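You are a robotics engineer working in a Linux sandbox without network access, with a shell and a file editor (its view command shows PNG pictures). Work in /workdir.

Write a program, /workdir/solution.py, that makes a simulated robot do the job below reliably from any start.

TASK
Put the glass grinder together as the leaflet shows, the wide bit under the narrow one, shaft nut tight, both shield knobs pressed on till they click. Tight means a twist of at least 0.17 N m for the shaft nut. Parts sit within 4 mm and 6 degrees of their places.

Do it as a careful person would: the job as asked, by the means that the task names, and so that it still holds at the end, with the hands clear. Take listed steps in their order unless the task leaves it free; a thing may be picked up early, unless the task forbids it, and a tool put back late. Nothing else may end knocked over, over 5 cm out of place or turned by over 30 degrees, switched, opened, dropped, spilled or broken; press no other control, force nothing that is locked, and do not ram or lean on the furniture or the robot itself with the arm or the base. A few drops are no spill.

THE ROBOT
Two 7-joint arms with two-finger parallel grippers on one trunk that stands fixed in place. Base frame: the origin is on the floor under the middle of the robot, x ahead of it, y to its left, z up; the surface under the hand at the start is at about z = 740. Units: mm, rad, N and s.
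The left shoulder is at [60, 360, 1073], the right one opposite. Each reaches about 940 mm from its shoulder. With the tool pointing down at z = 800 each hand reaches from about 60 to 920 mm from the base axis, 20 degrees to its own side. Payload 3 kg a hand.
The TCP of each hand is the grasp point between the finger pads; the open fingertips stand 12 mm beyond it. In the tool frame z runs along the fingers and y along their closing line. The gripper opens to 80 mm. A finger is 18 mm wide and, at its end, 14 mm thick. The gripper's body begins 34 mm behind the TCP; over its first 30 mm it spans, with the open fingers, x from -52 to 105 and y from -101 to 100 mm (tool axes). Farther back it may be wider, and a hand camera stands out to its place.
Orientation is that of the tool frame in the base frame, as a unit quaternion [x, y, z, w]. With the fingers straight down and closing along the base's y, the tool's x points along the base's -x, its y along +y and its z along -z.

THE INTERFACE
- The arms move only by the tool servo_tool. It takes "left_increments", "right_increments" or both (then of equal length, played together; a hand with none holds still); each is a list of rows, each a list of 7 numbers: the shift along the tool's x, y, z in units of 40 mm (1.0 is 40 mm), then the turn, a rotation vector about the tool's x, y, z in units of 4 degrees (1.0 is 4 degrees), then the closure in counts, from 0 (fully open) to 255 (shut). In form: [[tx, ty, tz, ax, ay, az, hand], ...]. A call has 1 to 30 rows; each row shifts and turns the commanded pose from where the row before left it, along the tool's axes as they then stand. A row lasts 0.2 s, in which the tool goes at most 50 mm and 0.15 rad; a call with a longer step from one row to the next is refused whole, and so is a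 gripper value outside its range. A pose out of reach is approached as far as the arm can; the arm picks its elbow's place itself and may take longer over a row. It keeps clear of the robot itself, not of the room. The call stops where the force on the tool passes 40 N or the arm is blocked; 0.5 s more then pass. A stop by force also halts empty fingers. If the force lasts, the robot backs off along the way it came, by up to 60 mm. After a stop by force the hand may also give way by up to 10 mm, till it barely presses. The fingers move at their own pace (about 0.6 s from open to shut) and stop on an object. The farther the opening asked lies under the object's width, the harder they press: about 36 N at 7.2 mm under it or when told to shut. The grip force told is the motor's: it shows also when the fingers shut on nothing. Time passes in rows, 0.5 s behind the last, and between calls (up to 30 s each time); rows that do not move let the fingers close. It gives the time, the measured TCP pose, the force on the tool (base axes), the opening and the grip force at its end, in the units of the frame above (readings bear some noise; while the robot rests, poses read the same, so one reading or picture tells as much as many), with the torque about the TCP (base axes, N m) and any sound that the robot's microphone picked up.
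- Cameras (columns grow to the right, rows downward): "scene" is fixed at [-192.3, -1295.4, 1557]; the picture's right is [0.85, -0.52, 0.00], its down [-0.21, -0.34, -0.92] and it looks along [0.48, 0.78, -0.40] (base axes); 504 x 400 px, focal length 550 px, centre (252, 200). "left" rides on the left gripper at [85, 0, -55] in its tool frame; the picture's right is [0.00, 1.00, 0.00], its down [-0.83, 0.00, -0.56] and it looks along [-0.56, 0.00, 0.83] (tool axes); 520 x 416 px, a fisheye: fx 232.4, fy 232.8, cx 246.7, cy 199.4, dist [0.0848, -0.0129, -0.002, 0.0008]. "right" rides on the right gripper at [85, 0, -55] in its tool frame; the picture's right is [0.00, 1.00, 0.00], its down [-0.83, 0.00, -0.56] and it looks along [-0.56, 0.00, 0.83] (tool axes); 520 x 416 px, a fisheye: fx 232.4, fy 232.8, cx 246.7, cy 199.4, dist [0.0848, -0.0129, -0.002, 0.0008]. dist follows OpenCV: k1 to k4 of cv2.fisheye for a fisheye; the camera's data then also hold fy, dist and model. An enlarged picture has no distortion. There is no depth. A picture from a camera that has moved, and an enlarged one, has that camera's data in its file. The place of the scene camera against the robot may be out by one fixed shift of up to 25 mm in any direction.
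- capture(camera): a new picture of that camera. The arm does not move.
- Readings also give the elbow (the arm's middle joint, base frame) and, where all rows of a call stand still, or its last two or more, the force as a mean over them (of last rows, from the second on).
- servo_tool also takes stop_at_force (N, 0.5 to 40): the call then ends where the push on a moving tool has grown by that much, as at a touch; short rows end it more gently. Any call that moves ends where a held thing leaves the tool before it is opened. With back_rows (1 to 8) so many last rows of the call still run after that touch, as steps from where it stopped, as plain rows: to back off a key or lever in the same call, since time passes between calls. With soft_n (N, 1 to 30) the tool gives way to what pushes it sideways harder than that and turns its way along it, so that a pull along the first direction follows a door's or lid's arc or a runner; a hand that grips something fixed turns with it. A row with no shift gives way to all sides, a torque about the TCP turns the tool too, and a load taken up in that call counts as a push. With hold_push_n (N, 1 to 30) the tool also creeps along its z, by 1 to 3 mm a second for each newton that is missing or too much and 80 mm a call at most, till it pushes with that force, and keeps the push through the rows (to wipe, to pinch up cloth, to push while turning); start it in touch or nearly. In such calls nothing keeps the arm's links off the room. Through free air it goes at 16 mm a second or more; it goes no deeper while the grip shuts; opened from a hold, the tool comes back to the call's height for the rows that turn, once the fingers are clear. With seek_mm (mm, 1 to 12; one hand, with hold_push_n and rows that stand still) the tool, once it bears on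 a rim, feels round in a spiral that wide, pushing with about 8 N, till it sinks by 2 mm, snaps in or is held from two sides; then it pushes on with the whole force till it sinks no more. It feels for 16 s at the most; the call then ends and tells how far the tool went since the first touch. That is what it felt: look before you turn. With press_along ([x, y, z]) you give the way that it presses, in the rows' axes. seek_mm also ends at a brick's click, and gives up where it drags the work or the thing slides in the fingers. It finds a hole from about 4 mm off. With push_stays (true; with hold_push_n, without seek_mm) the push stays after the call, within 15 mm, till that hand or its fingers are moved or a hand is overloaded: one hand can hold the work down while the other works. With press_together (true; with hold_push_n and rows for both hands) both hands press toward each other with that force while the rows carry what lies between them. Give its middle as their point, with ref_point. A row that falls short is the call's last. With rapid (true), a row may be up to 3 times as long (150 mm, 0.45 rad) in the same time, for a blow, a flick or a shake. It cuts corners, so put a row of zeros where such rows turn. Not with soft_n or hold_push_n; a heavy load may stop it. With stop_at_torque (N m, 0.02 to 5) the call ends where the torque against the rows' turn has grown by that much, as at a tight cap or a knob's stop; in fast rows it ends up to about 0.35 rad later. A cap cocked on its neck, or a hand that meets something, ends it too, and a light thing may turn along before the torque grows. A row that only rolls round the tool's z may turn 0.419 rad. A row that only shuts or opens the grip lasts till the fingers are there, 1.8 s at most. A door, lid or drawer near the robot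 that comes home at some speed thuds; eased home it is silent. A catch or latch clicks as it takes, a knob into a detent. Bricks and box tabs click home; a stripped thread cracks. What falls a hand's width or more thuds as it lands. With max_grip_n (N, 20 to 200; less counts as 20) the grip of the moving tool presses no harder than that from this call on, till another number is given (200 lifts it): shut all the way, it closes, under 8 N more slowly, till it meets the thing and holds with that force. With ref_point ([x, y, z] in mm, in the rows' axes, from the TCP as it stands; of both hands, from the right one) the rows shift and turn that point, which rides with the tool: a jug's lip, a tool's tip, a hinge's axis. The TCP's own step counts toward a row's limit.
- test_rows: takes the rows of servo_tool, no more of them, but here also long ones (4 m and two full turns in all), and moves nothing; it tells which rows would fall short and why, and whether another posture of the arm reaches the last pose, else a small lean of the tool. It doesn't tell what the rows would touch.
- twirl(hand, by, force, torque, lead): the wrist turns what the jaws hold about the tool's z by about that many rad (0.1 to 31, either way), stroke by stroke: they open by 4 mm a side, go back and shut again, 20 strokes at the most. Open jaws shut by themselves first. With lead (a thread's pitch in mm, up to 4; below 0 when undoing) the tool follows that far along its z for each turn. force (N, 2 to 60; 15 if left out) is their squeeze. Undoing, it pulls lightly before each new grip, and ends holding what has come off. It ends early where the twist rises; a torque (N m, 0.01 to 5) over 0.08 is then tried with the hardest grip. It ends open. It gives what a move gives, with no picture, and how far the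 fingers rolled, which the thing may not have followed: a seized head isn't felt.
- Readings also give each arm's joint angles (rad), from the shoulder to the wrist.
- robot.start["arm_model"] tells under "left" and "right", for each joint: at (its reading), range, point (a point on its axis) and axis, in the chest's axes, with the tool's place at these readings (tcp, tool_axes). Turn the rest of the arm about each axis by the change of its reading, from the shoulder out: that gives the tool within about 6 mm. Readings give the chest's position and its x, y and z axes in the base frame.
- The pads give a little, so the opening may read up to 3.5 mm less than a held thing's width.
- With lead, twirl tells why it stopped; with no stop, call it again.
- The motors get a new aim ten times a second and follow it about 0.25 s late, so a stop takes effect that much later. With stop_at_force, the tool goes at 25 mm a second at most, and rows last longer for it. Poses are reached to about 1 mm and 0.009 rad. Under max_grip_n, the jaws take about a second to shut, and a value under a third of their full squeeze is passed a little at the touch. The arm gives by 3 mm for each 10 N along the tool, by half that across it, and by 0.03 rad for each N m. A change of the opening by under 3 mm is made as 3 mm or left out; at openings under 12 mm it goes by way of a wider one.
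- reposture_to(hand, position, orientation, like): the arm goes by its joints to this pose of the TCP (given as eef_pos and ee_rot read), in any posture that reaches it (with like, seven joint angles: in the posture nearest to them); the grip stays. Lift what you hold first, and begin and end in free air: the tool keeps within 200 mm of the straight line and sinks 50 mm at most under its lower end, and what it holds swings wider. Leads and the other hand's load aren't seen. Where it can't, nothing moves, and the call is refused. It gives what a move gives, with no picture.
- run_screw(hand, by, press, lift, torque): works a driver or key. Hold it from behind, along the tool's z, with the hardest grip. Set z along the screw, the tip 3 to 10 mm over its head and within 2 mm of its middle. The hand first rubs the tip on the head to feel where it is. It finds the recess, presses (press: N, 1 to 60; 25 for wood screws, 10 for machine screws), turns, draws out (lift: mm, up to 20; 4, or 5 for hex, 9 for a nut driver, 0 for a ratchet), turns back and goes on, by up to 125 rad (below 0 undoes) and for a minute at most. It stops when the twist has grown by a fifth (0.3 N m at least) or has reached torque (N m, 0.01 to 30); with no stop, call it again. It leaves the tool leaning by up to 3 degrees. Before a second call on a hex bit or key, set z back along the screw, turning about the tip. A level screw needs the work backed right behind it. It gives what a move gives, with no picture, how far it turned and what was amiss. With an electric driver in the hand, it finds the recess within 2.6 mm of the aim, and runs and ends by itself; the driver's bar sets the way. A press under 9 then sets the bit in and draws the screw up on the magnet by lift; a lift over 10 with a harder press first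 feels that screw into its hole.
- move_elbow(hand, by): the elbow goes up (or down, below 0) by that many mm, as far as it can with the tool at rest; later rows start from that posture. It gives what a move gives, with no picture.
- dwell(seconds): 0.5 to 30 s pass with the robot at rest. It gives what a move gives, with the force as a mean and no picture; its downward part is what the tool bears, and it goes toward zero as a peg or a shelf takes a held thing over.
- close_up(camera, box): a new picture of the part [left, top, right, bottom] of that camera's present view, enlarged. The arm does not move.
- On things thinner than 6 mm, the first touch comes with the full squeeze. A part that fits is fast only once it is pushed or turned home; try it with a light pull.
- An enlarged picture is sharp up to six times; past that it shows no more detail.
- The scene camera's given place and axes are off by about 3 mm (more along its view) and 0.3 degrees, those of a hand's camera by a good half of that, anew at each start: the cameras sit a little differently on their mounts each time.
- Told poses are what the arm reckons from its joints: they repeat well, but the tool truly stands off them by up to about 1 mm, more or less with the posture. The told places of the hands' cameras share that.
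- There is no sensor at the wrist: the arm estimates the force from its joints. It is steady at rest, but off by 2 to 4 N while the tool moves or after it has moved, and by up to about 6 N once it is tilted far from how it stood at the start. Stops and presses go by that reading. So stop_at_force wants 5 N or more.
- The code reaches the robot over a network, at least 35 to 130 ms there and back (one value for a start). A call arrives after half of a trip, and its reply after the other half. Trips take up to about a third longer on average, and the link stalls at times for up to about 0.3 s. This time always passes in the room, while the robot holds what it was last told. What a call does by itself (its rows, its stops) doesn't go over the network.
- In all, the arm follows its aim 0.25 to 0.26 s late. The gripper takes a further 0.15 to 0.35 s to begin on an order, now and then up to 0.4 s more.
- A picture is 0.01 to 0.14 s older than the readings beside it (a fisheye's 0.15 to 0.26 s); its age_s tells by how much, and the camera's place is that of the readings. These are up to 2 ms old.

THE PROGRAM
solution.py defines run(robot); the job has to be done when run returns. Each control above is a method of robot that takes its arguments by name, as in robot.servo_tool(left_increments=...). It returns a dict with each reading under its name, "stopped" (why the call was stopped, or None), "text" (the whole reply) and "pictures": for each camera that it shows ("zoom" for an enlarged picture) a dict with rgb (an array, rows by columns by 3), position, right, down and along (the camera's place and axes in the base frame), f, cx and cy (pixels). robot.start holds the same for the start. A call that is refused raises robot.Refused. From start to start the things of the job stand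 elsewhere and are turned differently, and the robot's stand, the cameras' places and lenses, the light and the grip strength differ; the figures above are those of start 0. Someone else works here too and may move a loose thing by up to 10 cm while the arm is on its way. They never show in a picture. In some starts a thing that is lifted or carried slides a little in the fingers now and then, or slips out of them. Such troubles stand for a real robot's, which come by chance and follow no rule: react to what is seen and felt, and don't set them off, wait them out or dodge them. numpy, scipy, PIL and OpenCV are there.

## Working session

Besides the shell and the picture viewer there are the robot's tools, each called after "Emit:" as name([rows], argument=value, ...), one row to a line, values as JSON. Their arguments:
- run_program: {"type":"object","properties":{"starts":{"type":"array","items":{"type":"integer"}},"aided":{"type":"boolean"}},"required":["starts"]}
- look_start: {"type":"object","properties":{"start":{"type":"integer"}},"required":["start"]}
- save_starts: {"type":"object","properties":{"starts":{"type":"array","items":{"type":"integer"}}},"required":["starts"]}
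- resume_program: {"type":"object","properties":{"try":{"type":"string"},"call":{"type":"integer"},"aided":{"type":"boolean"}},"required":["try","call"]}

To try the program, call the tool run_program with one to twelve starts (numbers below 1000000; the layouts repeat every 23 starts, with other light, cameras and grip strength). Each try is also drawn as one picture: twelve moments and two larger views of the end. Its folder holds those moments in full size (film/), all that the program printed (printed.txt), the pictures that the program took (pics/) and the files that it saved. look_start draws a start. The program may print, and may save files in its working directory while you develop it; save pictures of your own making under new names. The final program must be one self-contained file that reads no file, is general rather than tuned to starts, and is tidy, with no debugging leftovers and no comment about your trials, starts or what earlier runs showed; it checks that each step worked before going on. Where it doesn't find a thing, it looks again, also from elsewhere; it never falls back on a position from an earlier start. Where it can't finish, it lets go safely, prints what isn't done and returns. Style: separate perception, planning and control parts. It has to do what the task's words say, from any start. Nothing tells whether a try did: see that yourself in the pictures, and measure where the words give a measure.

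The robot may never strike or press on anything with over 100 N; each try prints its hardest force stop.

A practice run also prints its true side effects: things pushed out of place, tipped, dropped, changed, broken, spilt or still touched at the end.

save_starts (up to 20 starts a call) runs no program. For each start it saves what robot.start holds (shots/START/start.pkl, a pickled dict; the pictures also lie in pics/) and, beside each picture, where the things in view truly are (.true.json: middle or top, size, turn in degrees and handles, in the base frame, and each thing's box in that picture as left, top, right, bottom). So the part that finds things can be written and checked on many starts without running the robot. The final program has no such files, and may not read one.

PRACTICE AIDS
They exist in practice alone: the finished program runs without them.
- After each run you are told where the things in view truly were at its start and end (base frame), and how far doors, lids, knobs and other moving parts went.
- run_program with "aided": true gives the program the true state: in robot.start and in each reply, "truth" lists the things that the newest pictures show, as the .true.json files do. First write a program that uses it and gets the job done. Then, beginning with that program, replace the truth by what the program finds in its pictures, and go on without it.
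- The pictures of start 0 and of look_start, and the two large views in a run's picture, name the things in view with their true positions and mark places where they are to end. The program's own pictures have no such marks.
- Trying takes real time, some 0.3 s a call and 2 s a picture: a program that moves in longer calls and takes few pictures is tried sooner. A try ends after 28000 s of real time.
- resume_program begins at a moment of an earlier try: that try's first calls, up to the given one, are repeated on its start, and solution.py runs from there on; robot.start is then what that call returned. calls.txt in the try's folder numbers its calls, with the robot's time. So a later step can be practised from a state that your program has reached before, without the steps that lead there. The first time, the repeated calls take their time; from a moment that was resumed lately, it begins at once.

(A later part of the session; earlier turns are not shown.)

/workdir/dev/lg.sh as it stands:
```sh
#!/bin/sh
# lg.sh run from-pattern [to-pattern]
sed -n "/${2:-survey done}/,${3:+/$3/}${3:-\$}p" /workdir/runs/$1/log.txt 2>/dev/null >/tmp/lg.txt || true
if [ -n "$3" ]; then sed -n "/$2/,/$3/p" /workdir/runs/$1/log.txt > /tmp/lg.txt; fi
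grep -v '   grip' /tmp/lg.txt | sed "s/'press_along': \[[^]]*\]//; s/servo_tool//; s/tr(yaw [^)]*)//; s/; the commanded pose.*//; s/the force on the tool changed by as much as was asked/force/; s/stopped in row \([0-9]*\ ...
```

```bash
cd /workdir; cat src/vision.py
```

```text
from parts import *

# ======================================================================
# PERCEPTION: pictures, and fitting known shapes to them
# ======================================================================

NOMINAL_MOUNT = shift(85, 0, -55) @ turn(Y, -34.25) @ turn(Z, 90)
TABLE_TINT = np.array([1.0, 0.685, 0.54])
# Ranges of hue (degrees) and saturation after white balance.
COLOURS = {"table": (13, 25, 0.29, 0.64), "red": (-20, 11.5, 0.6, 2), "orange": (11.5, 27, 0.63, 2),
           "yellow": (29, 65, 0.65, 2), "brass": (22, 58, 0.64, 2), "wood": (24.5, 48, 0.36, 0.8),
           "blue": (202, 255, 0.3, 2), "teal": (140, 202, 0.25, 2), "grey": (-99, 400, -1, 0.28)}
LEVELS = np.arange(256, dtype=np.float32)
PLAY_DOWN_SHADE = np.eye(3) - 0.4 / 3


def ramp(values, middle, width):
    return np.clip((values - middle) / width + 0.5, 0, 1)


def sample(image, pixels):
    """An image's values at an array of (column, row) points."""
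    flat = pixels.reshape(len(pixels), -1, 2).astype(np.float32)
    return cv2.remap(image, flat, None, cv2.INTER_LINEAR).reshape(pixels.shape[:-1] + image.shape[2:])


def tones(rgb):
    """A picture in log channels, with brightness played down against colour."""
    return cv2.transform(cv2.LUT(rgb, np.log(LEVELS + 20)), PLAY_DOWN_SHADE)


def gradients(image):
    return cv2.Scharr(image, -1, 1, 0, scale=1 / 32), cv2.Scharr(image, -1, 0, 1, scale=1 / 32)


class Camera:
    """A hand's camera: its lens, its place on the tool and its white balance."""

    def __init__(self, picture):
        self.matrix = np.array([[picture["f"], 0, picture["cx"]], [0, picture["fy"], picture["cy"]], [0, 0, 1]])
        self.distortion = np.array(picture["dist"], float)
        self.size = np.array(picture["rgb"].shape[1::-1])
        self.mount = NOMINAL_MOUNT.copy()
        self.gain = np.ones(3)

    def boxes(self, tool, points):
        """Square parts of the fisheye picture that show the points between them; its last rows show the palm."""
        local = carry(inverse(tool @ self.mount), points)
        flat = local[:, :2] / np.maximum(local[:, 2:], 1.0)
        pixels = cv2.fisheye.distortPoints(flat[None], self.matrix, self.distortion)[0]
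        free = self.size[0], min(self.size[1], self.matrix[1, 2] + 0.72 * self.matrix[1, 1])
        low, high = np.clip([pixels.min(0) - 15, pixels.max(0) + 15], 0, free)
        half = np.clip(max(high - low) / 2, 54, 150)
        ticks = [(a + half, b - half) if b - a > 2 * half + 60 else ((a + b) / 2,) for a, b in zip(low, high)]
        middles = np.clip(list(itertools.product(*ticks)), half, np.subtract(free, half))
        return [[int(value) for value in (*(middle - half), *(middle + half))] for middle in middles]

    def balance(self, views):
        """Sets the white balance by the table top."""
        pixels = np.vstack([view.rgb[::8, ::8].reshape(-1, 3) for view in views]).astype(np.float32)
        hue, saturation, _ = cv2.cvtColor(pixels[None], cv2.COLOR_RGB2HSV)[0].T
        table = pixels[(hue < 26) & (saturation > 0.3) & (saturation < 0.7)]
        gain = TABLE_TINT / np.median(table / table[:, :1], axis=0)
        self.gain = gain / gain.max()


class View:
    """An enlarged picture, with the pose and the opening of the hand that took it."""

    def __init__(self, picture, position, opening, camera):
        axes = Rotation.from_matrix(np.stack([picture["right"], picture["down"], picture["along"]], 1)).as_matrix()
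        self.tool = frame(axes @ NOMINAL_MOUNT[:3, :3].T, position)
        self.opening, self.hand = opening, (hand_shape(round(opening)), self.tool)
        self.camera, self.rgb = camera, np.ascontiguousarray(picture["rgb"], np.uint8)
        self.focal, self.middle = picture["f"], np.array([picture["cx"], picture["cy"]]) - 0.5
        self.size = np.array(self.rgb.shape[1::-1])

    @property
    def pose(self):
        return self.tool @ self.camera.mount

    @property
    def eye(self):
        return self.pose[:3, 3]

    def project(self, points):
        local = carry(inverse(self.pose), points)
        return local[..., :2] / np.maximum(local[..., 2:], 1.0) * self.focal + self.middle

    def shows(self, pixels, border=4):
        return (np.minimum(pixels, self.size - 1 - pixels) > border).all(-1)

    def scale(self, point):
        """Pixels to the millimetre at a point."""
        return self.focal / max(carry(inverse(self.pose), point)[2], 1.0)

    @functools.lru_cache(5)
    def slopes(self):
        """Gradients of the tones along the columns and along the rows."""
        return gradients(cv2.GaussianBlur(tones(self.rgb), (0, 0), 0.9))

    @functools.lru_cache(5)
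    def mask(self, colour):
        """How much each pixel has the named colour, from 0 to 1."""
        image = cv2.transform(cv2.GaussianBlur(self.rgb, (0, 0), 0.7), np.diag(self.camera.gain))
        hue, saturation, value = cv2.split(cv2.cvtColor(image, cv2.COLOR_RGB2HSV_FULL))
        hues, depths = (LEVELS * 360 / 256 + 40) % 360 - 40, LEVELS / 255
        lights = LEVELS / float(np.median(value[::8, ::8]) + 5)
        if colour == "black":
            dim = cv2.LUT(value, ramp(-lights, -0.95, 0.3)) * cv2.LUT(saturation, ramp(-depths, -0.3, 0.1))
            return np.maximum(cv2.LUT(value, ramp(-lights, -0.3, 0.15)), dim)
        if colour == "white":
            return cv2.LUT(value, ramp(lights, 0.85, 0.3)) * cv2.LUT(saturation, ramp(-depths, -0.22, 0.08))
        low, high, pale, deep = COLOURS[colour]
        return (cv2.LUT(hue, ramp(hues, low, 3) * ramp(-hues, -high, 3)) * cv2.LUT(value, ramp(depths, 0.07, 0.06))
                * cv2.LUT(saturation, ramp(depths, pale, 0.08) * ramp(-depths, -deep, 0.08)))

    def uncovered(self, pieces):
        """A mask of the pixels that show neither the fingers nor any of some convex pieces, given by their corners."""
        mask = np.ones(self.rgb.shape[:2], np.float32)
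        pieces = np.vstack([carry(self.tool, self.hand[0].pieces[:6]), *pieces])
        ahead = (carry(inverse(self.pose), pieces)[..., 2] > 10).all(1)
        for corners in np.clip(self.project(pieces[ahead]), -4000, 4000).round().astype(np.int32):
            cv2.fillConvexPoly(mask, cv2.convexHull(corners), 0.0)
        return mask

    def in_the_way(self, blockers, centre, radius):
        """Those of the bodies, and the hand itself, that may hide a ball."""
        way, found = self.eye - centre, [self.hand]
        for shape, pose in blockers:
            offset = carry(pose, shape.centre) - centre
            if length(offset - way * min(max(offset @ way / (way @ way), 0), 1)) < shape.radius + radius:
                found.append((shape, pose))
        return found

    def unhidden(self, points, blockers):
        free, eye = self.shows(self.project(points)), self.eye
        for shape, pose in blockers:
            own = inverse(pose)
            free[free] = ~shape.hides(carry(own, points[free]), carry(own, eye), 1.0)
        return free

    def outline(self, shape, pose, blockers, most):
        """A body's edges as seen here: points, outward ways, weights, which are contours; and the share in sight."""
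        edges = shape.edges[self.shows(self.project(carry(pose, shape.edges[:, :3])))]
        some = edges[::math.ceil(len(edges) / (2.5 * most)) | 1]
        points, outward, weights, contour = shape.outline(some, carry(inverse(pose), self.eye))
        points, outward = carry(pose, points), outward @ pose[:3, :3].T
        free = self.unhidden(points, blockers)
        share = weights[free].sum() / (weights.sum() + 1e-9) * len(edges) / len(shape.edges)
        return points[free], outward[free], weights[free], contour[free], share

    def normals(self, points, outward):
        """Where edges lie in the picture, their outward normals there, and how these shift as the edges move."""
        pose = self.pose
        local, out = (points - pose[:3, 3]) @ pose[:3, :3], outward @ pose[:3, :3]
        normals = unit(out[:, :2])
        flat = local[:, :2] / local[:, 2:]
        pull = np.column_stack([normals, -(normals * flat).sum(1)]) * self.focal / local[:, 2:]
        return flat * self.focal + self.middle, normals, pull @ pose[:3, :3].T

    def nearest_edges(self, pixels, normals, reach):
        """For each pixel: how far along its normal the likeliest edge lies, and how much that edge stands out."""
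        side = 5
        steps = np.arange(-reach - side, reach + side + 1, dtype=np.float32)
        normals, pixels = normals.astype(np.float32), pixels.astype(np.float32)
        probes = pixels[:, None] + steps[:, None] * normals[:, None]
        aside = (normals[:, ::-1] * np.float32([-2, 2]))[:, None]
        columns, rows = (sample(slope, probes - aside) + sample(slope, probes) + sample(slope, probes + aside)
                         for slope in self.slopes())
        cosine, sine = normals[:, None, :1] / 3, normals[:, None, 1:] / 3
        across, along = (np.sqrt(np.einsum("ijk,ijk->ij", slope, slope))
                         for slope in (columns * cosine + rows * sine, rows * cosine - columns * sine))
        inner = across[:, side:-side]
        strength = inner - np.minimum(across[:, :-2 * side], across[:, 2 * side:])
        peaks = ((inner >= across[:, side - 1:-side - 1]) & (inner > across[:, side + 1:1 - side])
                 & (inner > 2 * along[:, side:-side]) & (strength > 0.008))
        merit = np.sqrt(peaks * strength) * np.exp(-0.5 * (steps[side:-side] / (0.6 * reach)) ** 2)
        index, best = np.arange(len(pixels)), merit.argmax(1)
        before, peak, after = (across[index, best + side + k] for k in (-1, 0, 1))
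        offsets = steps[best + side] + np.clip(0.5 * (before - after) / (before - 2 * peak + after - 1e-9), -0.5, 0.5)
        return offsets, (strength * peaks)[index, best]

    def responses(self, colour, centre, radius, step):
        """Maps around a ball for a search in steps: edges in 8 ways, the colour's slope, their corner and scale."""
        scale, middle = self.scale(centre), self.project(centre)
        half = 1.5 * radius * scale + 10
        left, top = np.clip(middle - half, 0, self.size - 24).astype(int)
        right, bottom = np.clip(middle + half, (left + 24, top + 24), self.size).astype(int)
        factor = min(1.0, 1.5 / (step * scale))
        image, mask = (cv2.resize(whole, None, fx=factor, fy=factor, interpolation=cv2.INTER_AREA) for whole in
                       (tones(self.rgb[top:bottom, left:right]), self.mask(colour)[top:bottom, left:right]))
        columns, rows = gradients(cv2.GaussianBlur(image, (0, 0), 0.7))
        xx, xy, yy = (np.einsum("ijk,ijk->ij", a, b) for a, b in ((columns, columns), (columns, rows), (rows, rows)))
        energy = [np.sqrt(abs(xx + yy + (xx - yy) * math.cos(k * math.pi / 4) + 2 * xy * math.sin(k * math.pi / 4)) / 2)
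                  for k in range(8)]
        edges = [np.maximum(energy[k] - 1.5 * energy[(k + 4) % 8], 0) for k in range(8)]
        blur = max(0.6, 0.6 * step * scale * factor)
        edges = np.array([cv2.GaussianBlur(edge / (edge + 0.045), (0, 0), blur) for edge in edges])
        return edges, gradients(cv2.GaussianBlur(mask, (0, 0), 1.3 * blur) * 3.3 * blur), (left, top), factor


def balanced(weights, normals):
    """Weights that sum to 1, in which the few edges that run across the rest count for more."""
    spread = normals.T @ (normals * weights[:, None]) / weights.sum() + 0.08 * np.eye(2)
    weights = weights * (normals @ np.linalg.inv(spread) * normals).sum(1)
    return weights / weights.sum()


class Tracing:
    """A body's edges as one picture should show them, kept in the body's frame while its pose is fitted."""

    def __init__(self, shape, pose, view, blockers):
        self.view, self.radius = view, shape.radius
        hiding = view.in_the_way(blockers, carry(pose, shape.centre), shape.radius)
        points, outward, self.weights, self.contour, self.share = view.outline(shape, pose, hiding, 150 + 2 * shape.radius)
        self.points, self.outward = carry(inverse(pose), points), outward @ pose[:3, :3]
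        self.scale = view.scale(carry(pose, shape.centre))

    def __bool__(self):
        return len(self.points) >= 4

    def terms(self, pose, reach):
        """What the picture says about a pose: edge points, their shift per mm, their misses (mm) and weights."""
        points = carry(pose, self.points)
        pixels, normals, pull = self.view.normals(points, self.outward @ pose[:3, :3].T)
        span = max(2, round(reach * self.scale))
        offsets, strength = self.view.nearest_edges(pixels, normals, span)
        # The samples of one picture share their errors, so together they count for a few only.
        worth = min(1.0, (8 + self.radius / 4) / self.weights.sum()) / (0.1 + 0.25 / self.scale) ** 2
        weights = worth * self.weights * strength / (strength + 0.025) / (1 + (offsets / (0.35 * span)) ** 2)
        return points, pull / self.scale, offsets / self.scale, weights


def belief(shifts, turns, axes=np.eye(3), pivot=(0, 0, 0)):
    """The information matrix of a pose that is known to so many mm and degrees along the given axes.

    The shifts are those of a pivot, which is given from the body's middle.
    """
    basis = np.kron(np.eye(2), axes)
    basis[3:, :3] = np.cross(np.eye(3), pivot) @ axes
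    return basis @ np.diag(1 / np.array([*shifts, *np.radians(turns)]) ** 2) @ basis.T


FREE = belief((15, 15, 15), (20, 20, 20))
LEVEL = belief((15, 15, 0.7), (0.1, 0.1, 20))


def deviation(pose, reference, centre):
    turned = cv2.Rodrigues(pose[:3, :3] @ reference[:3, :3].T)[0][:, 0]
    return np.hstack([carry(pose, centre) - carry(reference, centre), turned])


def fit(shape, start, views, blockers, trust, reaches, riders=()):
    """Moves a body from a first guess till its edges meet those in the pictures; reaches are in mm.

    Riders are further bodies, with their poses in the first one's frame, that move with it.
    """
    pose, traced, group = start, None, [(shape, SAME), *riders]
    for reach in reaches:
        if traced is None or gap(pose, traced)[0] > 2.5 or gap(pose, traced)[1] > 1.5:
            traced, bodies = pose, [(member, pose @ own) for member, own in group]
            tracings = [(Tracing(*body, view, [*blockers, *bodies[:k], *bodies[k + 1:]]), group[k][1])
                        for view in views for k, body in enumerate(bodies)]
        centre = carry(pose, shape.centre)
        normal, right = trust.copy(), -trust @ deviation(pose, start, shape.centre)
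        for tracing, own in tracings:
            if tracing:
                points, pull, misses, weights = tracing.terms(pose @ own, reach)
                rows = np.hstack([pull, cross(points - centre, pull)])
                normal += rows.T @ (rows * weights[:, None])
                right += rows.T @ (weights * misses)
        pose = nudged(pose, np.linalg.solve(normal, right), centre)
    return pose


def agreement(kind, pose, views, blockers):
    """How well the pictures bear out a pose, from 0 to 1, by its edges and by its colour ending at them."""
    met, coloured, seen, rim = 0.0, 0.0, 0.0, 0.0
    for view in views:
        tracing = Tracing(kind.shape, pose, view, blockers)
        if not tracing:
            continue
        pixels, normals, _ = view.normals(carry(pose, tracing.points), tracing.outward @ pose[:3, :3].T)
        slack = 0.6 + 0.3 * tracing.scale
        offsets, strength = view.nearest_edges(pixels, normals, max(2, round(2 * slack)))
        weights = tracing.share * balanced(tracing.weights, normals)
        met += weights @ (ramp(strength, 0.018, 0.02) * np.exp(-0.5 * (offsets / slack) ** 2))
        inside, outside = (sample(view.mask(kind.colour), pixels + side * normals * (tracing.scale + 1)) for side in SIDES)
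        coloured += (weights * tracing.contour) @ (inside * (1 - 0.7 * outside))
        seen, rim = seen + tracing.share, rim + weights @ tracing.contour
    return met / max(seen, 0.35 * len(views)) * (0.3 + 0.7 * min(1.0, coloured / (rim + 1e-9) / kind.coloured))


def scan(kind, poses, offsets, views, blockers, step):
    """A coarse score for each of the poses at each of the offsets."""
    scores, seen = np.zeros((len(poses), len(offsets))), np.zeros((len(poses), 1))
    centre, reach = carry(poses[0], kind.shape.centre), np.linalg.norm(offsets, axis=1).max()
    for view in views:
        edges, slopes, corner, factor = view.responses(kind.colour, centre, kind.shape.radius + reach, step)
        height, width = edges.shape[1:]
        hiding = view.in_the_way(blockers, centre, kind.shape.radius)
        own = inverse(view.pose)
        moves = (own[:3, :3] @ offsets.T).astype(np.float32)[:, :, None]
        focal, (left, top) = np.float32(view.focal * factor), np.float32((view.middle + 0.5 - corner) * factor)
        for k, pose in enumerate(poses):
            points, outward, weights, contour, share = view.outline(kind.shape, pose, hiding, 50 + kind.shape.radius / 2)
            if len(points) < 4:
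                continue
            normals = view.normals(points, outward)[1].astype(np.float32)
            ways = np.round(np.arctan2(normals[:, 1], normals[:, 0]) * 8 / math.pi).astype(np.int32) % 8
            x, y, z = carry(own, points).T.astype(np.float32)[:, None] + moves
            cell = (np.clip(y / z * focal + top, 0, height - 1).astype(np.int32) * width
                    + np.clip(x / z * focal + left, 0, width - 1).astype(np.int32))
            fall = np.clip(-slopes[0].take(cell) * normals[:, 0] - slopes[1].take(cell) * normals[:, 1], -0.3, 1.0)
            weights = balanced(weights, normals).astype(np.float32)
            scores[k] += share * (edges.take(cell + ways * height * width) @ weights + 0.7 * fall @ (weights * contour))
            seen[k] += share
    return scores / np.maximum(seen, 0.35 * len(views))


def patch(radius, step, *axes):
    """Offsets that fill a disc or a ball spanned by the axes."""
    ticks = np.arange(-math.ceil(radius / step), math.ceil(radius / step) + 1) * step
    grid = np.array(list(itertools.product(ticks, repeat=len(axes))))
    return grid[np.linalg.norm(grid, axis=1) <= radius + step / 2] @ np.array(axes)


def search(kind, poses, offsets, views, blockers, step, trust, tries):
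    """The best of the poses and offsets, fitted to the pictures, and its agreement."""
    scores = scan(kind, poses, offsets, views, blockers, step)
    tried, best = [], (0.0, poses[0])
    for flat_index in np.argsort(-scores, axis=None)[:200]:
        k, j = divmod(flat_index, len(offsets))
        guess = moved(poses[k], offsets[j])
        apart = [kind.gap(guess, other) for other in tried]
        if any(distance < 2.2 * step and math.radians(angle) * kind.shape.radius < 3 * step for distance, angle in apart):
            continue
        if len(tried) == tries or (tried and scores[k, j] < 0.7 * scores.max()):
            break
        tried.append(guess)
        pose = fit(kind.shape, guess, views, blockers, trust, np.geomspace(1.5 * step, 0.7, 6))
        best = max(best, (agreement(kind, pose, views, blockers), pose), key=lambda found: found[0])
    return best[1], best[0]


def camera_shift(view):
    """How far a camera sits off its place on the tool, going by where its picture shows the pads."""
    blocks, edges = pads_shapes(view.opening)
    trust = belief((4, 4, 4), (0.05, 0.05, 0.05), view.tool[:3, :3], view.eye - carry(view.tool, blocks.centre))
    view.hand = (edges, view.tool)
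    rough, _ = search(Kind("pads", blocks, "black"), [view.tool], patch(8, 0.7, X, Y, Z), [view], [], 0.7, trust, 6)
    seen = fit(edges, rough, [view], [], trust, (1.0, 0.7, 0.5, 0.5))
    return carry(inverse(seen), view.eye) - view.camera.mount[:3, 3]


@functools.lru_cache(None)
def lying_turns(kind, step):
    """The turns in which a thing can rest on a level top, so close that its rim moves by about two steps."""
    count = 4 * math.ceil(2 * math.pi * kind.shape.radius / (2 * step) / 4)
    turns = []
    for lie in kind.lies:
        kept = []
        for yaw in np.arange(count) * 360 / count:
            pose = turn(Z, yaw) @ lie
            if kept and kind.gap(pose, kept[0])[1] < 1.0:
                break
            kept.append(pose)
        turns += kept
    return turns
```

```bash
cd /workdir; cat src/survey.py; cat dev/d2.py
```

```text
from vision import *

# ======================================================================
# PERCEPTION: what stands where on the table
# ======================================================================

SURE, LIKELY, DOUBTFUL = 0.6, 0.42, 0.3
GIVE = 0.3
RESTING = belief((15, 15, 1.0), (0.4, 0.4, 20))


class Scene:
    """The things found so far, the fixed obstacles, and the part of the table top that things may stand on."""

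    def __init__(self):
        self.things, self.fixtures = [], []
        self.low, self.high = np.array([240.0, -560.0]), np.array([1200.0, 1000.0])

    def add(self, kind, pose):
        self.things.append(Thing(kind, pose))
        return self.things[-1]

    def of_kind(self, kind):
        return [thing for thing in self.things if thing.kind is kind]

    def bodies(self, *left_out):
        return [thing.body for thing in self.things if thing not in left_out]

    def floors(self, points, *left_out):
        """The height of the top on which something would lie at each point."""
        heights = np.full(len(points), TABLE)
        for thing in self.things:
            if thing.kind.bears and thing not in left_out:
                low, high = thing.kind.shape.boxes[0]
                x, y = (points[:, :2] - thing.pose[:2, 3]).dot(thing.pose[:2, :2]).T
                over = (x > low[0]) & (x < high[0]) & (y > low[1]) & (y < high[1])
                heights[over] = np.maximum(heights[over], carry(thing.pose, (0, 0, high[2]))[2])
        return heights

    def cells(self, step):
        ticks = [np.arange(low, high, step) for low, high in zip(self.low, self.high)]
        return np.stack([*np.meshgrid(*ticks, indexing="ij"), np.full([len(t) for t in ticks], TABLE)], -1)

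    def pieces(self, floors):
        """The corners of the convex pieces of all things, but for the bases of some that serve as floors."""
        return [carry(thing.pose, thing.kind.shape.pieces[thing in floors:]) for thing in self.things]


def votes(points, colour, views, pieces):
    """For each of a sheet of points: the share of the pictures with a free sight of it that show the colour there."""
    coloured, seen = np.zeros((2, *points.shape[:2]), np.float32)
    points = points.astype(np.float32)
    for view in views:
        free = view.uncovered(pieces)
        x, y, depth = cv2.split(cv2.transform(points, inverse(view.pose)[:3]))
        zoom = np.float32(view.focal) / np.maximum(depth, 1)
        columns, rows = x * zoom + np.float32(view.middle[0]), y * zoom + np.float32(view.middle[1])
        coloured += cv2.remap(view.mask(colour) * free, columns, rows, cv2.INTER_LINEAR)
        seen += cv2.remap(free, columns, rows, cv2.INTER_LINEAR)
    return coloured / (seen + 0.5)


def find_walls(scene, views):
    """Bounds the table by where its colour ends, and stands walls at its far and left edges."""
    cells = scene.cells(8.0)
    top = votes(cells, "table", views, []) > 0.4
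    for axis in (0, 1):
        ticks = np.moveaxis(cells[..., axis], axis, 0)[:, 0][top.sum(1 - axis) >= 12]
        scene.high[axis] = ticks.max()
    stand_walls(scene)


def stand_walls(scene):
    far, left = scene.high
    for xs, ys, zs in (((far, far + 200), (-1500, left + 200), (0, 2500)), ((-500, far), (left, left + 200), (0, 2500)),
                       ((240, far), (-1500, left), (TABLE - 200, TABLE))):
        scene.fixtures.append((Shape(400).box(xs, ys, zs, weight=0), SAME))


def leaflet_stand(leaflet):
    """A body that fills the room under the leaflet."""
    stand = Shape(20)
    for height in range(50, 251, 50):
        stand.box((0.58 * height + 6, 200), (-170, 170), (0, height), weight=0)
    return stand, flat_pose(*leaflet.pose[:2, 3], TABLE, heading(leaflet.pose[:3, 1]) - 90)


def likely_spots(scene, kind, views, rise, floors):
    """Where the colour of a thing gathers in about its size, rise above the table or a floor; the likeliest first."""
    size = min(kind.shape.radius / 3, np.sort(np.ptp(kind.shape.bounds, axis=0))[1] / 2)
    step = min(10.0, max(3.5, size / 3))
    cells = scene.cells(step)
    others = [thing for thing in scene.things if thing not in floors]
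    cells[..., 2] = scene.floors(cells.reshape(-1, 3), *others).reshape(cells.shape[:2]) + rise
    shares = votes(cells, kind.colour, views, scene.pieces(floors))
    blobs = cv2.GaussianBlur(shares, (0, 0), size / step) - 0.7 * cv2.GaussianBlur(shares, (0, 0), 3 * size / step)
    reach = 2 * round(2 * size / step) + 1
    peaks = (blobs == cv2.dilate(blobs, np.ones((reach, reach)))) & (blobs > max(0.015, 0.15 * blobs.max()))
    return cells[peaks][np.argsort(-blobs[peaks])]


def best_views(views, spot, radius, blockers, count):
    """The pictures that show most of a ball, and largest."""
    probes = spot + ring(8) * radius * 0.7
    views = sorted((view for view in views if view.shows(view.project(spot))), key=lambda view: -view.scale(spot))[:8]
    merits = [view.unhidden(probes, view.in_the_way(blockers, spot, radius)).mean() ** 2 * view.scale(spot) for view in views]
    return [views[k] for k in np.argsort(merits)[::-1][:count] if merits[k] > 0.2 * max(merits)]


def find_lying(scene, kind, spot, within, views, trust=RESTING):
    """The pose in which a thing best rests near a spot, and how well the pictures agree with it."""
    step = round(max(1.2 + kind.shape.radius / 35, within / 8), 1)
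    floors = [TABLE]
    if kind.shape.radius < 80:
        floors = np.unique(scene.floors(spot + patch(within, within / 2, X, Y)).round())
    poses = [kind.resting(lie, *spot[:2], floor) for lie in lying_turns(kind, step) for floor in floors]
    return search(kind, poses, patch(within, step, X, Y), views, scene.bodies(), step, trust, 3)


def find_tumbled(scene, kind, guess, views):
    """Like find_lying, near a first guess, for a thing that may lean on something."""
    step = round(2 + kind.shape.radius / 25, 1)
    swing = min(20.0, math.degrees(2 * step / kind.shape.radius))
    longest = np.argmax(np.ptp(kind.shape.bounds, axis=0))
    lies = sorted(lying_turns(kind, 1.3 * step), key=lambda lie: -abs(lie[:3, longest] @ guess[:3, longest]))
    tilts = [SAME] + [turn(axis, swing * k) for k in (1, 2) for axis in ring(5 * k)]
    centre = carry(guess, kind.shape.centre)
    poses = [shift(*centre) @ tilt @ lie @ shift(*-kind.shape.centre) for lie in lies[:16] for tilt in tilts]
    return search(kind, poses, patch(4 * step, step, X, Y, Z), views, scene.bodies(), step, FREE, 6)


def refit(kind, pose, views, blockers, trust):
    """A pose fitted anew from close by, and how well the pictures agree with it."""
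    pose = fit(kind.shape, pose, views, blockers, trust, (2.5, 2.0, 1.5, 1.0, 0.8, 0.7))
    return pose, agreement(kind, pose, views, blockers)


def refit_group(scene, members, views, start, trust):
    """Fits a thing to pictures along with the others that ride on it, and moves them all."""
    own = [inverse(members[0].pose) @ thing.pose for thing in members]
    riders = [(thing.kind.shape, pose) for thing, pose in zip(members[1:], own[1:])]
    base = fit(members[0].kind.shape, start, views, scene.bodies(*members), trust, (3, 2.5, 2, 1.5, 1, 0.8, 0.7), riders)
    for thing, pose in zip(members, own):
        thing.pose = base @ pose


def find_held(kind, width, hold, views, blockers):
    """The pose of a part between the pads, where it may have slid or swung, and how well the pictures agree."""
    tool = views[0].tool
    if kind.is_soft:
        kind = replace(kind, shape=kind.shape.squashed(hold[1, :3], min(1.0, (views[0].opening + GIVE) / width)))
    axes, pivot = tool[:3, :3], -tool[:3, :3] @ carry(hold, kind.shape.centre)
    kept = refit(kind, tool @ hold, views, blockers, belief((1.0, 0.4, 0.6), (1.0, 1.5, 1.0), axes, pivot))
    swing = min(8.0, math.degrees(3 / kind.shape.radius))
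    guesses = [tool @ turn(Y, swing * k) @ hold for k in sorted(range(-6, 7), key=abs)]
    slid = search(kind, guesses, patch(10, 1.2, axes[:, 0], axes[:, 2]), views, blockers, 1.2,
                  belief((5, 0.4, 5), (1.5, 10, 1.5), axes, pivot), 3)
    return slid if slid[1] > kept[1] + 0.08 else kept


def find_seated(step, seat, views, blockers):
    """The pose of a part in its seat or on the way into it, and how well the pictures agree."""
    kind, lean = step.kind, 2.0 if step.kind.shape.radius < 100 else 1.0
    trust = belief((1, 1, 0.7), (lean, lean, 1))
    home = refit(kind, seat, views, blockers, trust)
    heights = np.arange(0, step.entry + 2, 1.0)[:, None] * Z
    proud = search(kind, [seat], heights, views, blockers, 1.2, trust, 3)
    return proud if proud[1] > home[1] + 0.05 else home


def collides(scene, kind, pose):
    """Would the thing be sunk into another one there?"""
    centre = carry(pose, kind.shape.centre)
    return any(clearance(kind.shape, pose, *thing.body, 1.0) < -7 or length(centre - thing.centre) < 10
               for thing in scene.things)


def find_candidates(scene, kind, views, rise, floors=()):
    """Poses in which wide pictures may show a thing, with their agreement; the likeliest first."""
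    doubtful = []
    for spot in likely_spots(scene, kind, views, rise, floors)[:8 if kind.shape.radius < 30 else 3]:
        near = best_views(views, spot, kind.shape.radius, scene.bodies(), 3)
        if near:
            found = find_lying(scene, kind, spot, 6 + 0.4 * kind.shape.radius, near, belief((15, 15, 1.5), (2, 2, 20)))
            if collides(scene, kind, found[0]):
                continue
            if found[1] > LIKELY:
                yield found
            else:
                doubtful.append(found)
    yield from sorted(doubtful, key=lambda found: -found[1])
from data import *
from scout import *
import parts
KN={k.name:k for k in vars(parts).values() if isinstance(k,Kind)}
_c={}
def cam(run,h):
    if (run,h) not in _c:
        st=pickle.load(open('/workdir/shots/0/start.pkl','rb'));_c[run,h]=Camera(st['pictures'][h])
    return _c[run,h]
def load(run,n,shared=True):
    d=pickle.load(open(f'/workdir/runs/{run}/v{n:03d}.pkl','rb'));p=dict(d['pic']);p['rgb']=cv2.imdecode(p['rgb'],1)
    c=cam(run,d['hand']);c.mount=d['mount'].copy();c.gain=d['gain']
    v=View(p,d['pos'],d['opening'],c);v.n=n;v.d=d;v.side=d['hand']
    v.things=[Thing(KN[k],T) for k,T in d['things']];v.truth=d['truth']
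    v.held=[(KN[k],T) for h,k,T in d['hold'] if h==d['hand']]
    return v
def scene_of(v):
    sc=Scene();sc.things=list(v.things);return sc
def show(run,ns,cols=3,size=520,marks=True):
    ims=[]
    for n in ns:
        v=load(run,n)
        held=[k for k,T in v.held]
        b=[t.body for t in v.things]+[(k.shape,v.tool@T) for k,T in v.held]
        im=overlay(v,[],1)
        if marks:
            im=cv2.resize((255*(v.rgb[:,:,::-1]/255.)**.75).astype(np.uint8),None,fx=1,fy=1)
            for i,(shape,pose) in enumerate(b):
                if carry(inverse(v.pose),carry(pose,shape.centre))[2]<20: continue
                P,o,w,c,sh=v.outline(shape,pose,[v.hand]+b[:i]+b[i+1:],500)
                for (a,bb) in (v.project(P)+0.5): cv2.circle(im,(int(a),int(bb)),0,(0,255,0),-1)
            im=np.ascontiguousarray(im[::-1,::-1])
        cv2.putText(im,str(n),(4,18),0,0.6,(255,255,255),2);ims.append(im)
    montage(ims,cols,size)
if __name__=='__main__':
    show(sys.argv[1],[int(a) for a in sys.argv[4:]],int(sys.argv[2]),abs(int(sys.argv[3])),int(sys.argv[3])>0)
```

```bash
cd /workdir/dev; W=200 ./lg.sh 034_start0 'state02' 'state11' | grep -v 'assembly d' | cut -c1-200 | head -120
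```

```text
[261 c978 t1596] ===== filler block state02_978.pkl cpu 50 real 871
[261 c978 t1596] route filler block [745. -119. 753.] ('9.9', 'right', '[747. -120. 760.] yaw 175 lean 0', 'rest [379. 3. 759.] yaw 60 lean 0') 23.7s
[262 c984 t1634] refit filler block [744. -119.5 752.4] yaw -29.2 tilt 90.2 err [-0. -0.5 0.4] d [-0.6 -0.1 -0.8 -0.1 0. -0.2] s 0.99 [261]
[263 c993 t1645] held filler block d(tool) [-0.3 -0. 0.5 0.1 -0.3 -0. ] err [0.7 -0.2 0.6] s 0.92 [262]
[263 c993 t1645] route filler block [744. -119. 799.] ('8.0', 'right', '[746. -120. 806.] yaw 174 lean 0', 'rest [383. 6. 760.] yaw -165 lean 0')
[264 c998 t1655] held filler block d(tool) [-0.3 0. 0.3 0.1 -0.7 -0. ] err [-0.3 -0. -0.2] s 0.95 [263]
[264 c1003 t1662] lowered, left 0.1
[264 c1005 t1665] route filler block [380. 5. 752.] ('5.7', 'left', '[393. 8. 761.] yaw -165 lean 30', 'rest [372. 3. 766.] yaw -165 lean 60') 2.0s
[265 c1011 t1684] refit filler block [380.4 4.8 752.3] yaw -94.9 tilt 90.0 err [0.4 -1.2 0.3] d [0.4 -0.2 0.3 -0. 0. 0.5] s 0.97 [264]
[266 c1024 t1699] held filler block d(tool) [-0. 0.1 -0. -0.1 0.6 0.1] err [-0.4 -0.7 0.1] s 0.90 [265]
[266 c1024 t1699] route filler block [381. 5. 799.] ('4.2', 'left', '[393. 9. 808.] yaw -164 lean 30', 'rest [376. -2. 766.] yaw -120 lean 59')
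[267 c1029 t1708] held filler block d(tool) [0.1 -0. 0. 0.3 0.1 -0.1] err [-0.1 -0.8 -0.2] s 0.97 [266]
[267 c1037 t1718] lowered, left -0.0
[267 c1039 t1721] route filler block [380. 5. 752.] ('1.0', 'left', '[382. 4. 765.] yaw -30 lean 15', 'direct [667. 159. 838.] yaw -91 lean 15') 0.6s
[268 c1043 t1729] refit filler block [380.9 4.6 752.6] yaw 60.1 tilt 179.9 err [0.9 -0.4 0.6] d [0.9 -0.4 0.1 -0. -0.1 0.1] s 0.99 [267]
[269 c1052 t1740] held filler block d(tool) [-0. 0. 0.9 -0. 0. -0. ] err [0.4 -1. 0.2] s 0.95 [268]
[269 c1052 t1740] route filler block [380. 4. 799.] ('0.4', 'left', '[382. 3. 812.] yaw -30 lean 15', 'direct [667. 159. 839.] yaw -91 lean 15')
[272 c1058 t1749] held filler block d(tool) [-0.1 0.1 0. 0.1 0.1 -0.3] err [0.5 -0.7 -0. ] s 0.91 [271]
[273 c1062 t1753] held filler block d(tool) [0.1 -0.1 -0. 0.3 0.2 0. ] err [0.8 -0.4 0.6] s 0.70 [272]
[273 c1062 t1753] refit water tray [666.6 183.3 826.2] yaw -1.2 tilt 0.7 err [3.6 -0.7 1.2] d [0. -0.3 -0.1 0. 0. -0. ] s 0.28 [269, 270, 272]
[273 c1070 t1762] left f7.0 [666.3, 157.2, 849.9] F [-1.7, -0.6, 3.2] w 23.1 35.3 stop 4: force
[273 c1070 t1762] lowered, left 9.3
[273 c1071 t1767] left {push: 12.0, , 'seek_mm': 3} [663.6, 157.7, 840.1] F [-0.3, 1.2, 0.0] w 23.1 36.2 went: [-3.1, 0.7, -9.9]|stop 2: sank
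[274 c1075 t1771] SEATED [2. -0.1 1.3] s 0.76 TRUE off [-0. -1. -0.] tilt 0 [273]
[274 c1075 t1771] ===== wick sponge state03_1075.pkl cpu 77 real 1008
[274 c1075 t1771] route wick sponge [806. -13. 762.] ('5.8', 'left', '[800. -15. 771.] yaw -162 lean 45', 'rest [376. 1. 770.] yaw -135 lean 45') 28.9s
[275 c1080 t1810] refit wick sponge [805.1 -13.6 761.9] yaw 18.2 tilt 0.3 err [0.1 -0.6 0.9] d [-1. -0.5 0.1 0. -0. 0. ] s 1.00 [274]
[276 c1091 t1824] held wick sponge d(tool) [-0.3 0. 0.8 -0.1 0.5 -0.3] err [0.2 -1.4 1. ] s 0.95 [275]
[276 c1091 t1824] route wick sponge [805. -13. 808.] ('3.1', 'left', '[799. -15. 818.] yaw -162 lean 45', 'rest [375. 0. 771.] yaw -135 lean 44')
[277 c1095 t1831] held wick sponge d(tool) [-0.3 0. 0.4 -0.1 0. -0.1] err [-0.8 -1.4 -0. ] s 0.95 [276]
[277 c1103 t1841] left f7.0 [375.1, 0.4, 770.5] F [-1.9, -0.4, 1.9] w 13.6 4.9 stop 7: force
[277 c1103 t1841] lowered, left -0.7
[277 c1105 t1844] route wick sponge [380. 5. 761.] ('0.6', 'left', '[382. 3. 774.] yaw -45 lean 15', 'direct [667. 208. 850.] yaw 89 lean 15') 0.9s
[278 c1109 t1852] refit wick sponge [380.3 4.6 761. ] yaw 44.7 tilt 0.0 err [-2.7 -4.4 -0. ] d [0.3 -0.4 -0. -0. 0. -0.3] s 0.34 [277]
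[279 c1118 t1864] held wick sponge d(tool) [2.2 0.1 1.2 -0.4 1. -0.2] err [0.9 -1. 0. ] s 0.97 [278]
[279 c1118 t1864] route wick sponge [378. 7. 807.] ('0.2', 'left', '[381. 4. 821.] yaw -45 lean 15', 'direct [667. 211. 850.] yaw 89 lean 14')
[282 c1126 t1876] held wick sponge d(tool) [-0. -0. 0.2 -0. -0.4 -0. ] err [0.8 0.2 0.4] s 0.94 [281]
[283 c1130 t1880] held wick sponge d(tool) [0.1 0. -0. -0.1 0. -0. ] err [0.6 0. 0.5] s 0.91 [282]
[283 c1130 t1880] refit water tray [665.4 183.8 824.6] yaw -1.0 tilt 1.2 err [2.4 -0.2 -0.4] d [-0.8 -0.4 0.1 0.1 -0. 0.2] s 0.29 [279, 280, 282]
[283 c1138 t1890] lowered, left -1.5
[284 c1142 t1894] SEATED [1. 0.6 1.4] s 0.92 TRUE off [1. -1. 0.] tilt 0 [283]
[284 c1142 t1894] ===== wide bit state04_1142.pkl cpu 108 real 1117
[284 c1142 t1894] route wide bit [586. -269. 753.] ('2.4', 'left', '[584. -268. 764.] yaw 162 lean 30', 'direct [666. 185. 857.] yaw 89 lean 29') 3.6s
[285 c1149 t1916] refit wide bit [584.7 -269.7 753.5] yaw 12.2 tilt 0.2 err [-0.3 -0.7 1.5] d [-0.8 -0.8 0.7 0.1 0.2 0.6] s 0.83 [284]
[286 c1163 t1932] held wide bit d(tool) [0.1 -0. -0.9 0.1 -0.2 -0. ] err [-0.1 -0.8 1.9] s 0.83 [285]
[286 c1163 t1932] route wide bit [585. -270. 801.] ('1.2', 'left', '[584. -269. 812.] yaw 162 lean 30', 'direct [666. 185. 856.] yaw 89 lean 29')
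[288 c1169 t1947] held wide bit d(tool) [0.2 0. -0.1 -0.2 -0. 0. ] err [0.8 -0.9 1.2] s 0.88 [287]
[289 c1173 t1951] held wide bit d(tool) [-0. 0. 0. 0. -0. -0.1] err [-0.1 -1.2 1.5] s 0.82 [288]
[289 c1182 t1964] left f7.0 [664.3, 185.9, 858.1] F [-1.4, 3.4, 0.1] w 24.7 36.0 stop 8: force
[289 c1182 t1964] lowered, left 2.2
[289 c1183 t1966] left {push: 12.0, } [664.3, 186.0, 858.1] F [-5.2, 3.7, 10.9] w 24.7 36.0 
[290 c1187 t1972] SEATED [0.3 2.4 0.6] s 0.70 TRUE off [0. -0. 0.] tilt 0 [289]
[290 c1187 t1972] ===== narrow bit state05_1187.pkl cpu 112 real 1178
[290 c1187 t1972] route narrow bit [544. -246. 750.] ('1.3', 'left', '[544. -246. 759.] yaw 3 lean 15', 'direct [663. 184. 876.] yaw 29 lean 15') 2.4s
[291 c1192 t1984] refit narrow bit [544. -246.3 750.7] yaw 17.9 tilt 0.1 err [-0. -0.3 0.7] d [-0.4 -0.4 0.3 -0. 0. -0. ] s 0.86 [290]
[292 c1203 t1998] held narrow bit d(tool) [0.3 -0. 0. -0. -0.3 0. ] err [-0.6 -0.3 0.5] s 0.84 [291]
[292 c1203 t1998] route narrow bit [543. -246. 797.] ('0.4', 'left', '[543. -246. 806.] yaw 3 lean 15', 'direct [664. 184. 877.] yaw 29 lean 15')
[294 c1207 t2002] held narrow bit d(tool) [-0.1 0. 0.1 -0.1 0. 0. ] err [0.3 -1.1 1. ] s 0.84 [293]
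[295 c1211 t2007] held narrow bit d(tool) [-0.1 -0. 0.1 -0. 0. 0. ] err [0.3 -0.9 0.6] s 0.85 [294]
[295 c1219 t2016] left f7.0 [664.0, 184.6, 897.7] F [-1.5, 1.0, -0.6] w 16.2 35.8 stop 6: force
[295 c1219 t2016] lowered, left 20.1
[295 c1220 t2024] left {push: 12.0, , 'seek_mm': 3} [663.8, 184.1, 878.2] F [-0.8, 1.8, 1.1] w 16.2 35.2 went: [-0.2, -0.4, -0.2]|stop 2: sank
[296 c1224 t2028] SEATED [0.5 0.4 0.1] s 0.73 TRUE off [0. -0. 0.] tilt 0 [295]
[296 c1224 t2028] ===== shaft nut state06_1224.pkl cpu 115 real 1231
[296 c1224 t2028] route shaft nut [710. -273. 747.] ('3.1', 'right', '[710. -273. 757.] yaw 69 lean 0', 'rest [380. 5. 756.] yaw 60 lean 0') 0.7s
[297 c1230 t2040] refit shaft nut [709.4 -273.7 747. ] yaw -6.4 tilt 0.1 d [-0.2 -0.4 0.3 0. 0. -0.3] s 0.79 [296]
[298 c1244 t2056] held shaft nut d(tool) [-0.5 -0.1 0.6 -0. 1. 0. ] s 0.74 [297]
[298 c1244 t2056] route shaft nut [710. -274. 793.] ('2.1', 'right', '[709. -274. 804.] yaw 68 lean 0', 'rest [380. 4. 757.] yaw 105 lean 1')
[299 c1249 t2066] held shaft nut d(tool) [-0.3 -0. 0.3 0.1 -0.2 -0. ] s 0.73 [298]
[299 c1257 t2076] right f7.0 [380.5, 5.0, 757.2] F [-0.5, -1.3, -0.8] w 23.3 36.0 stop 7: force
[299 c1257 t2076] lowered, left 0.2
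[299 c1259 t2079] route shaft nut [380. 5. 746.] ('0.9', 'left', '[380. 5. 755.] yaw -60 lean 0', 'direct [665. 185. 893.] yaw -31 lean 0') 0.3s
[300 c1265 t2091] refit shaft nut [379.8 4.7 746.6] yaw 30.1 tilt 0.1 d [-0.2 -0.3 0.6 0.1 0.1 0.1] s 0.83 [299]
[301 c1279 t2107] held shaft nut d(tool) [-0.6 -0. 0.2 -0. 0.2 -0. ] s 0.77 [300]
[301 c1279 t2107] route shaft nut [381. 4. 794.] ('0.0', 'left', '[380. 5. 802.] yaw -59 lean 0', 'direct [664. 185. 894.] yaw -31 lean 0')
[303 c1283 t2112] held shaft nut d(tool) [-0.3 -0. 0.2 0. -0.2 -0. ] s 0.73 [302]
[304 c1287 t2117] held shaft nut d(tool) [-0.2 0. 0.1 0. -0.2 -0. ] s 0.74 [303]
[304 c1290 t2121] left f7.0 [663.9, 184.5, 901.8] F [-1.6, 0.3, -0.5] w 22.4 35.7 stop 6: force
[304 c1290 t2121] lowered, left -0.4
[304 c1291 t2185] twirl left {'hand': 'left', 'by': 31, 'force': 15, 'torque': 0.25, 'lead': 1.25} [664.0, 184.8, 898.4] F [-0.6, 2.6, -0.2] w 35.9 0.0 fingers rolled: 19.373|strokes: 7
[304 c1292 t2246] twirl left {'hand': 'left', 'by': 31, 'force': 15, 'torque': 0.25, 'lead': 1.25} [664.0, 184.8, 895.7] F [-1.2, 1.6, -0.4] w 35.9 0.0 fingers rolled: 15.533|strokes: 6
[304 c1293 t2272] twirl left {'hand': 'left', 'by': 31, 'force': 15, 'torque': 0.25, 'lead': 1.25} [663.9, 184.7, 895.6] F [-0.2, 1.7, 0.1] w 35.9 0.1 fingers rolled: 2.601|strokes: 3|stopped: the twi
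[305 c1297 t2276] SEATED [0.1 0.6 0.4] s 0.81 [304]
[305 c1297 t2276] ===== work grid state07_1297.pkl cpu 117 real 1497
[305 c1297 t2276] route work grid [767. 392. 750.] ('1.9', 'left', '[805. 428. 763.] yaw 98 lean 15', 'direct [576. 155. 856.] yaw -91 lean 15') 0.9s
[305 c1297 t2276] route work grid [781. 605. 749.] ('1.7', 'left', '[804. 558. 761.] yaw 61 lean 15', 'direct [577. 216. 856.] yaw -91 lean 15') 0.3s
[306 c1303 t2291] refit work grid [780.6 603.8 749.8] yaw -28.6 tilt 0.4 err [0.6 -1.2 1.8] d [-0.8 -1.3 0.4 -0.4 -0.3 -0. ] s 0.90 [305]
[307 c1317 t2307] held work grid d(tool) [0.8 0.5 -0.5 -0.3 0.2 -0.5] err [0.2 -0.5 1.1] s 0.67 [306]
[307 c1317 t2307] route work grid [780. 603. 796.] ('0.4', 'left', '[804. 557. 809.] yaw 62 lean 15', 'direct [577. 215. 856.] yaw -92 lean 15')
[309 c1325 t2322] held work grid d(tool) [0.2 -0. -0.4 -0.1 -0.1 0.1] err [0.6 0.7 1.9] s 0.70 [308]
[310 c1329 t2327] held work grid d(tool) [-0.1 0. 0.1 -0.1 0.1 0. ] err [0.4 1.3 1.4] s 0.76 [309]
[310 c1329 t2327] refit water tray [664.1 184.8 826.7] yaw -1.0 tilt 0.4 err [1.1 -0.2 1.7] d [0.2 0.3 -0. -0. 0. -0.2] s 0.36 [307, 309]
[310 c1337 t2337] left f7.0 [576.4, 216.3, 856.2] F [-0.9, 1.9, 0.8] w 3.2 36.1 stop 7: force
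[310 c1337 t2337] lowered, left 0.1
[311 c1341 t2341] SEATED [0.7 0.2 0.5] s 0.88 TRUE off [-1. -1. -0.] tilt 0 [310]
[311 c1341 t2341] ===== work grid state08_1341.pkl cpu 119 real 1540
[311 c1341 t2341] route work grid [767. 392. 750.] ('1.3', 'left', '[805. 428. 763.] yaw -82 lean 15', 'direct [752. 214. 857.] yaw -91 lean 15') 0.2s
[312 c1345 t2346] refit work grid [766.3 392.3 749.9] yaw 8.0 tilt 0.2 err [1.3 0.3 1.9] d [-0.6 0.1 0.2 -0.2 -0.4 0.1] s 0.91 [311]
[313 c1354 t2358] held work grid d(tool) [0.5 0.4 -0.1 -0.6 -0.4 -0.4] err [1.2 0.7 1. ] s 0.73 [312]
[313 c1354 t2358] route work grid [766. 393. 796.] ('0.1', 'left', '[804. 428. 809.] yaw -82 lean 15', 'direct [752. 213. 857.] yaw -92 lean 15')
[315 c1359 t2364] held work grid d(tool) [0. 0.1 0.4 -0.4 0.1 -0. ] err [0.7 0.5 0.9] s 0.75 [314]
[316 c1363 t2370] held work grid d(tool) [-0.1 0.1 -0.2 -0.1 -0.4 0. ] err [1.1 -0.1 1.2] s 0.79 [315]
[316 c1363 t2370] refit water tray [664.2 183.9 825.6] yaw -1.1 tilt 0.2 err [1.2 -1.1 0.6] d [0.1 0.1 0. 0. 0. -0. ] s 0.11 [313, 315]
[316 c1371 t2379] lowered, left 0.7
[317 c1375 t2383] SEATED [0.6 0.5 0.5] s 0.86 TRUE off [0. -1. -0.] tilt 0 [316]
[317 c1375 t2383] ===== fence state09_1375.pkl cpu 120 real 1571
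[317 c1375 t2383] route fence [701. 12. 761.] ('2.1', 'left', '[661. -1. 782.] yaw -161 lean 5', 'direct [618. 133. 858.] yaw 179 lean 15') 5.3s
[318 c1380 t2396] refit fence [700.2 11.9 760. ] yaw 19.1 tilt 9.7 err [0.2 -1.1 1. ] d [-0.6 -0.5 -0.7 0.1 -0.1 -0. ] s 0.98 [317]
[319 c1394 t2412] held fence d(tool) [0. -0.2 -0.4 0.1 0.2 -0.3] err [0.4 -1. 0.1] s 0.98 [318]
[319 c1394 t2412] route fence [700. 12. 807.] ('0.3', 'left', '[661. -2. 828.] yaw -161 lean 5', 'direct [618. 133. 858.] yaw 179 lean 15')
[321 c1398 t2417] held fence d(tool) [0. 0. 0.1 -0. -0.3 -0. ] err [0.2 -0.7 0.9] s 0.98 [320]
[322 c1402 t2421] held fence d(tool) [0. 0. -0.1 0. -0.1 -0. ] err [0.2 -0.4 -0.1] s 0.98 [321]
[322 c1402 t2421] refit work grid [708.6 182.9 843. ] yaw -1.5 tilt 0.2 err [-0.4 -0.1 1. ] d [0.2 -0.5 0.1 -0. -0. -0.2] s 0.59 [319, 321]
[322 c1402 t2421] refit work grid [618. 185.9 843.1] yaw 179.0 tilt 0.2 err [0. 0.9 1.1] d [-0.2 0.6 -0.1 -0. 0. 0.3] s 0.68 [319, 321]
[322 c1410 t2430] lowered, left -1.0
[323 c1414 t2434] SEATED [1. -0.9 0.7] s 0.98 TRUE off [-2. 1. -1.] tilt 0 [322]
[323 c1414 t2434] ===== wide guard state10_1414.pkl cpu 126 real 1611
[323 c1414 t2434] route wide guard [856. -192. 794.] ('2.8', 'right', '[813. -194. 821.] yaw -177 lean 30', 'direct [622. 276. 880.] yaw 179 lean 30') 0.6s
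[324 c1421 t2454] refit wide guard [855.5 -190.6 794.2] yaw 3.1 tilt 0.7 err [-0.5 0.4 0.2] d [-0.6 1.3 0.3 -0. -0.1 -0.2] s 0.90 [323]
[326 c1431 t2465] held wide guard d(tool) [-0.2 0.1 0. -0.1 -0. 0.1] err [-0.6 0.3 0.2] s 0.98 [324, 325]
```

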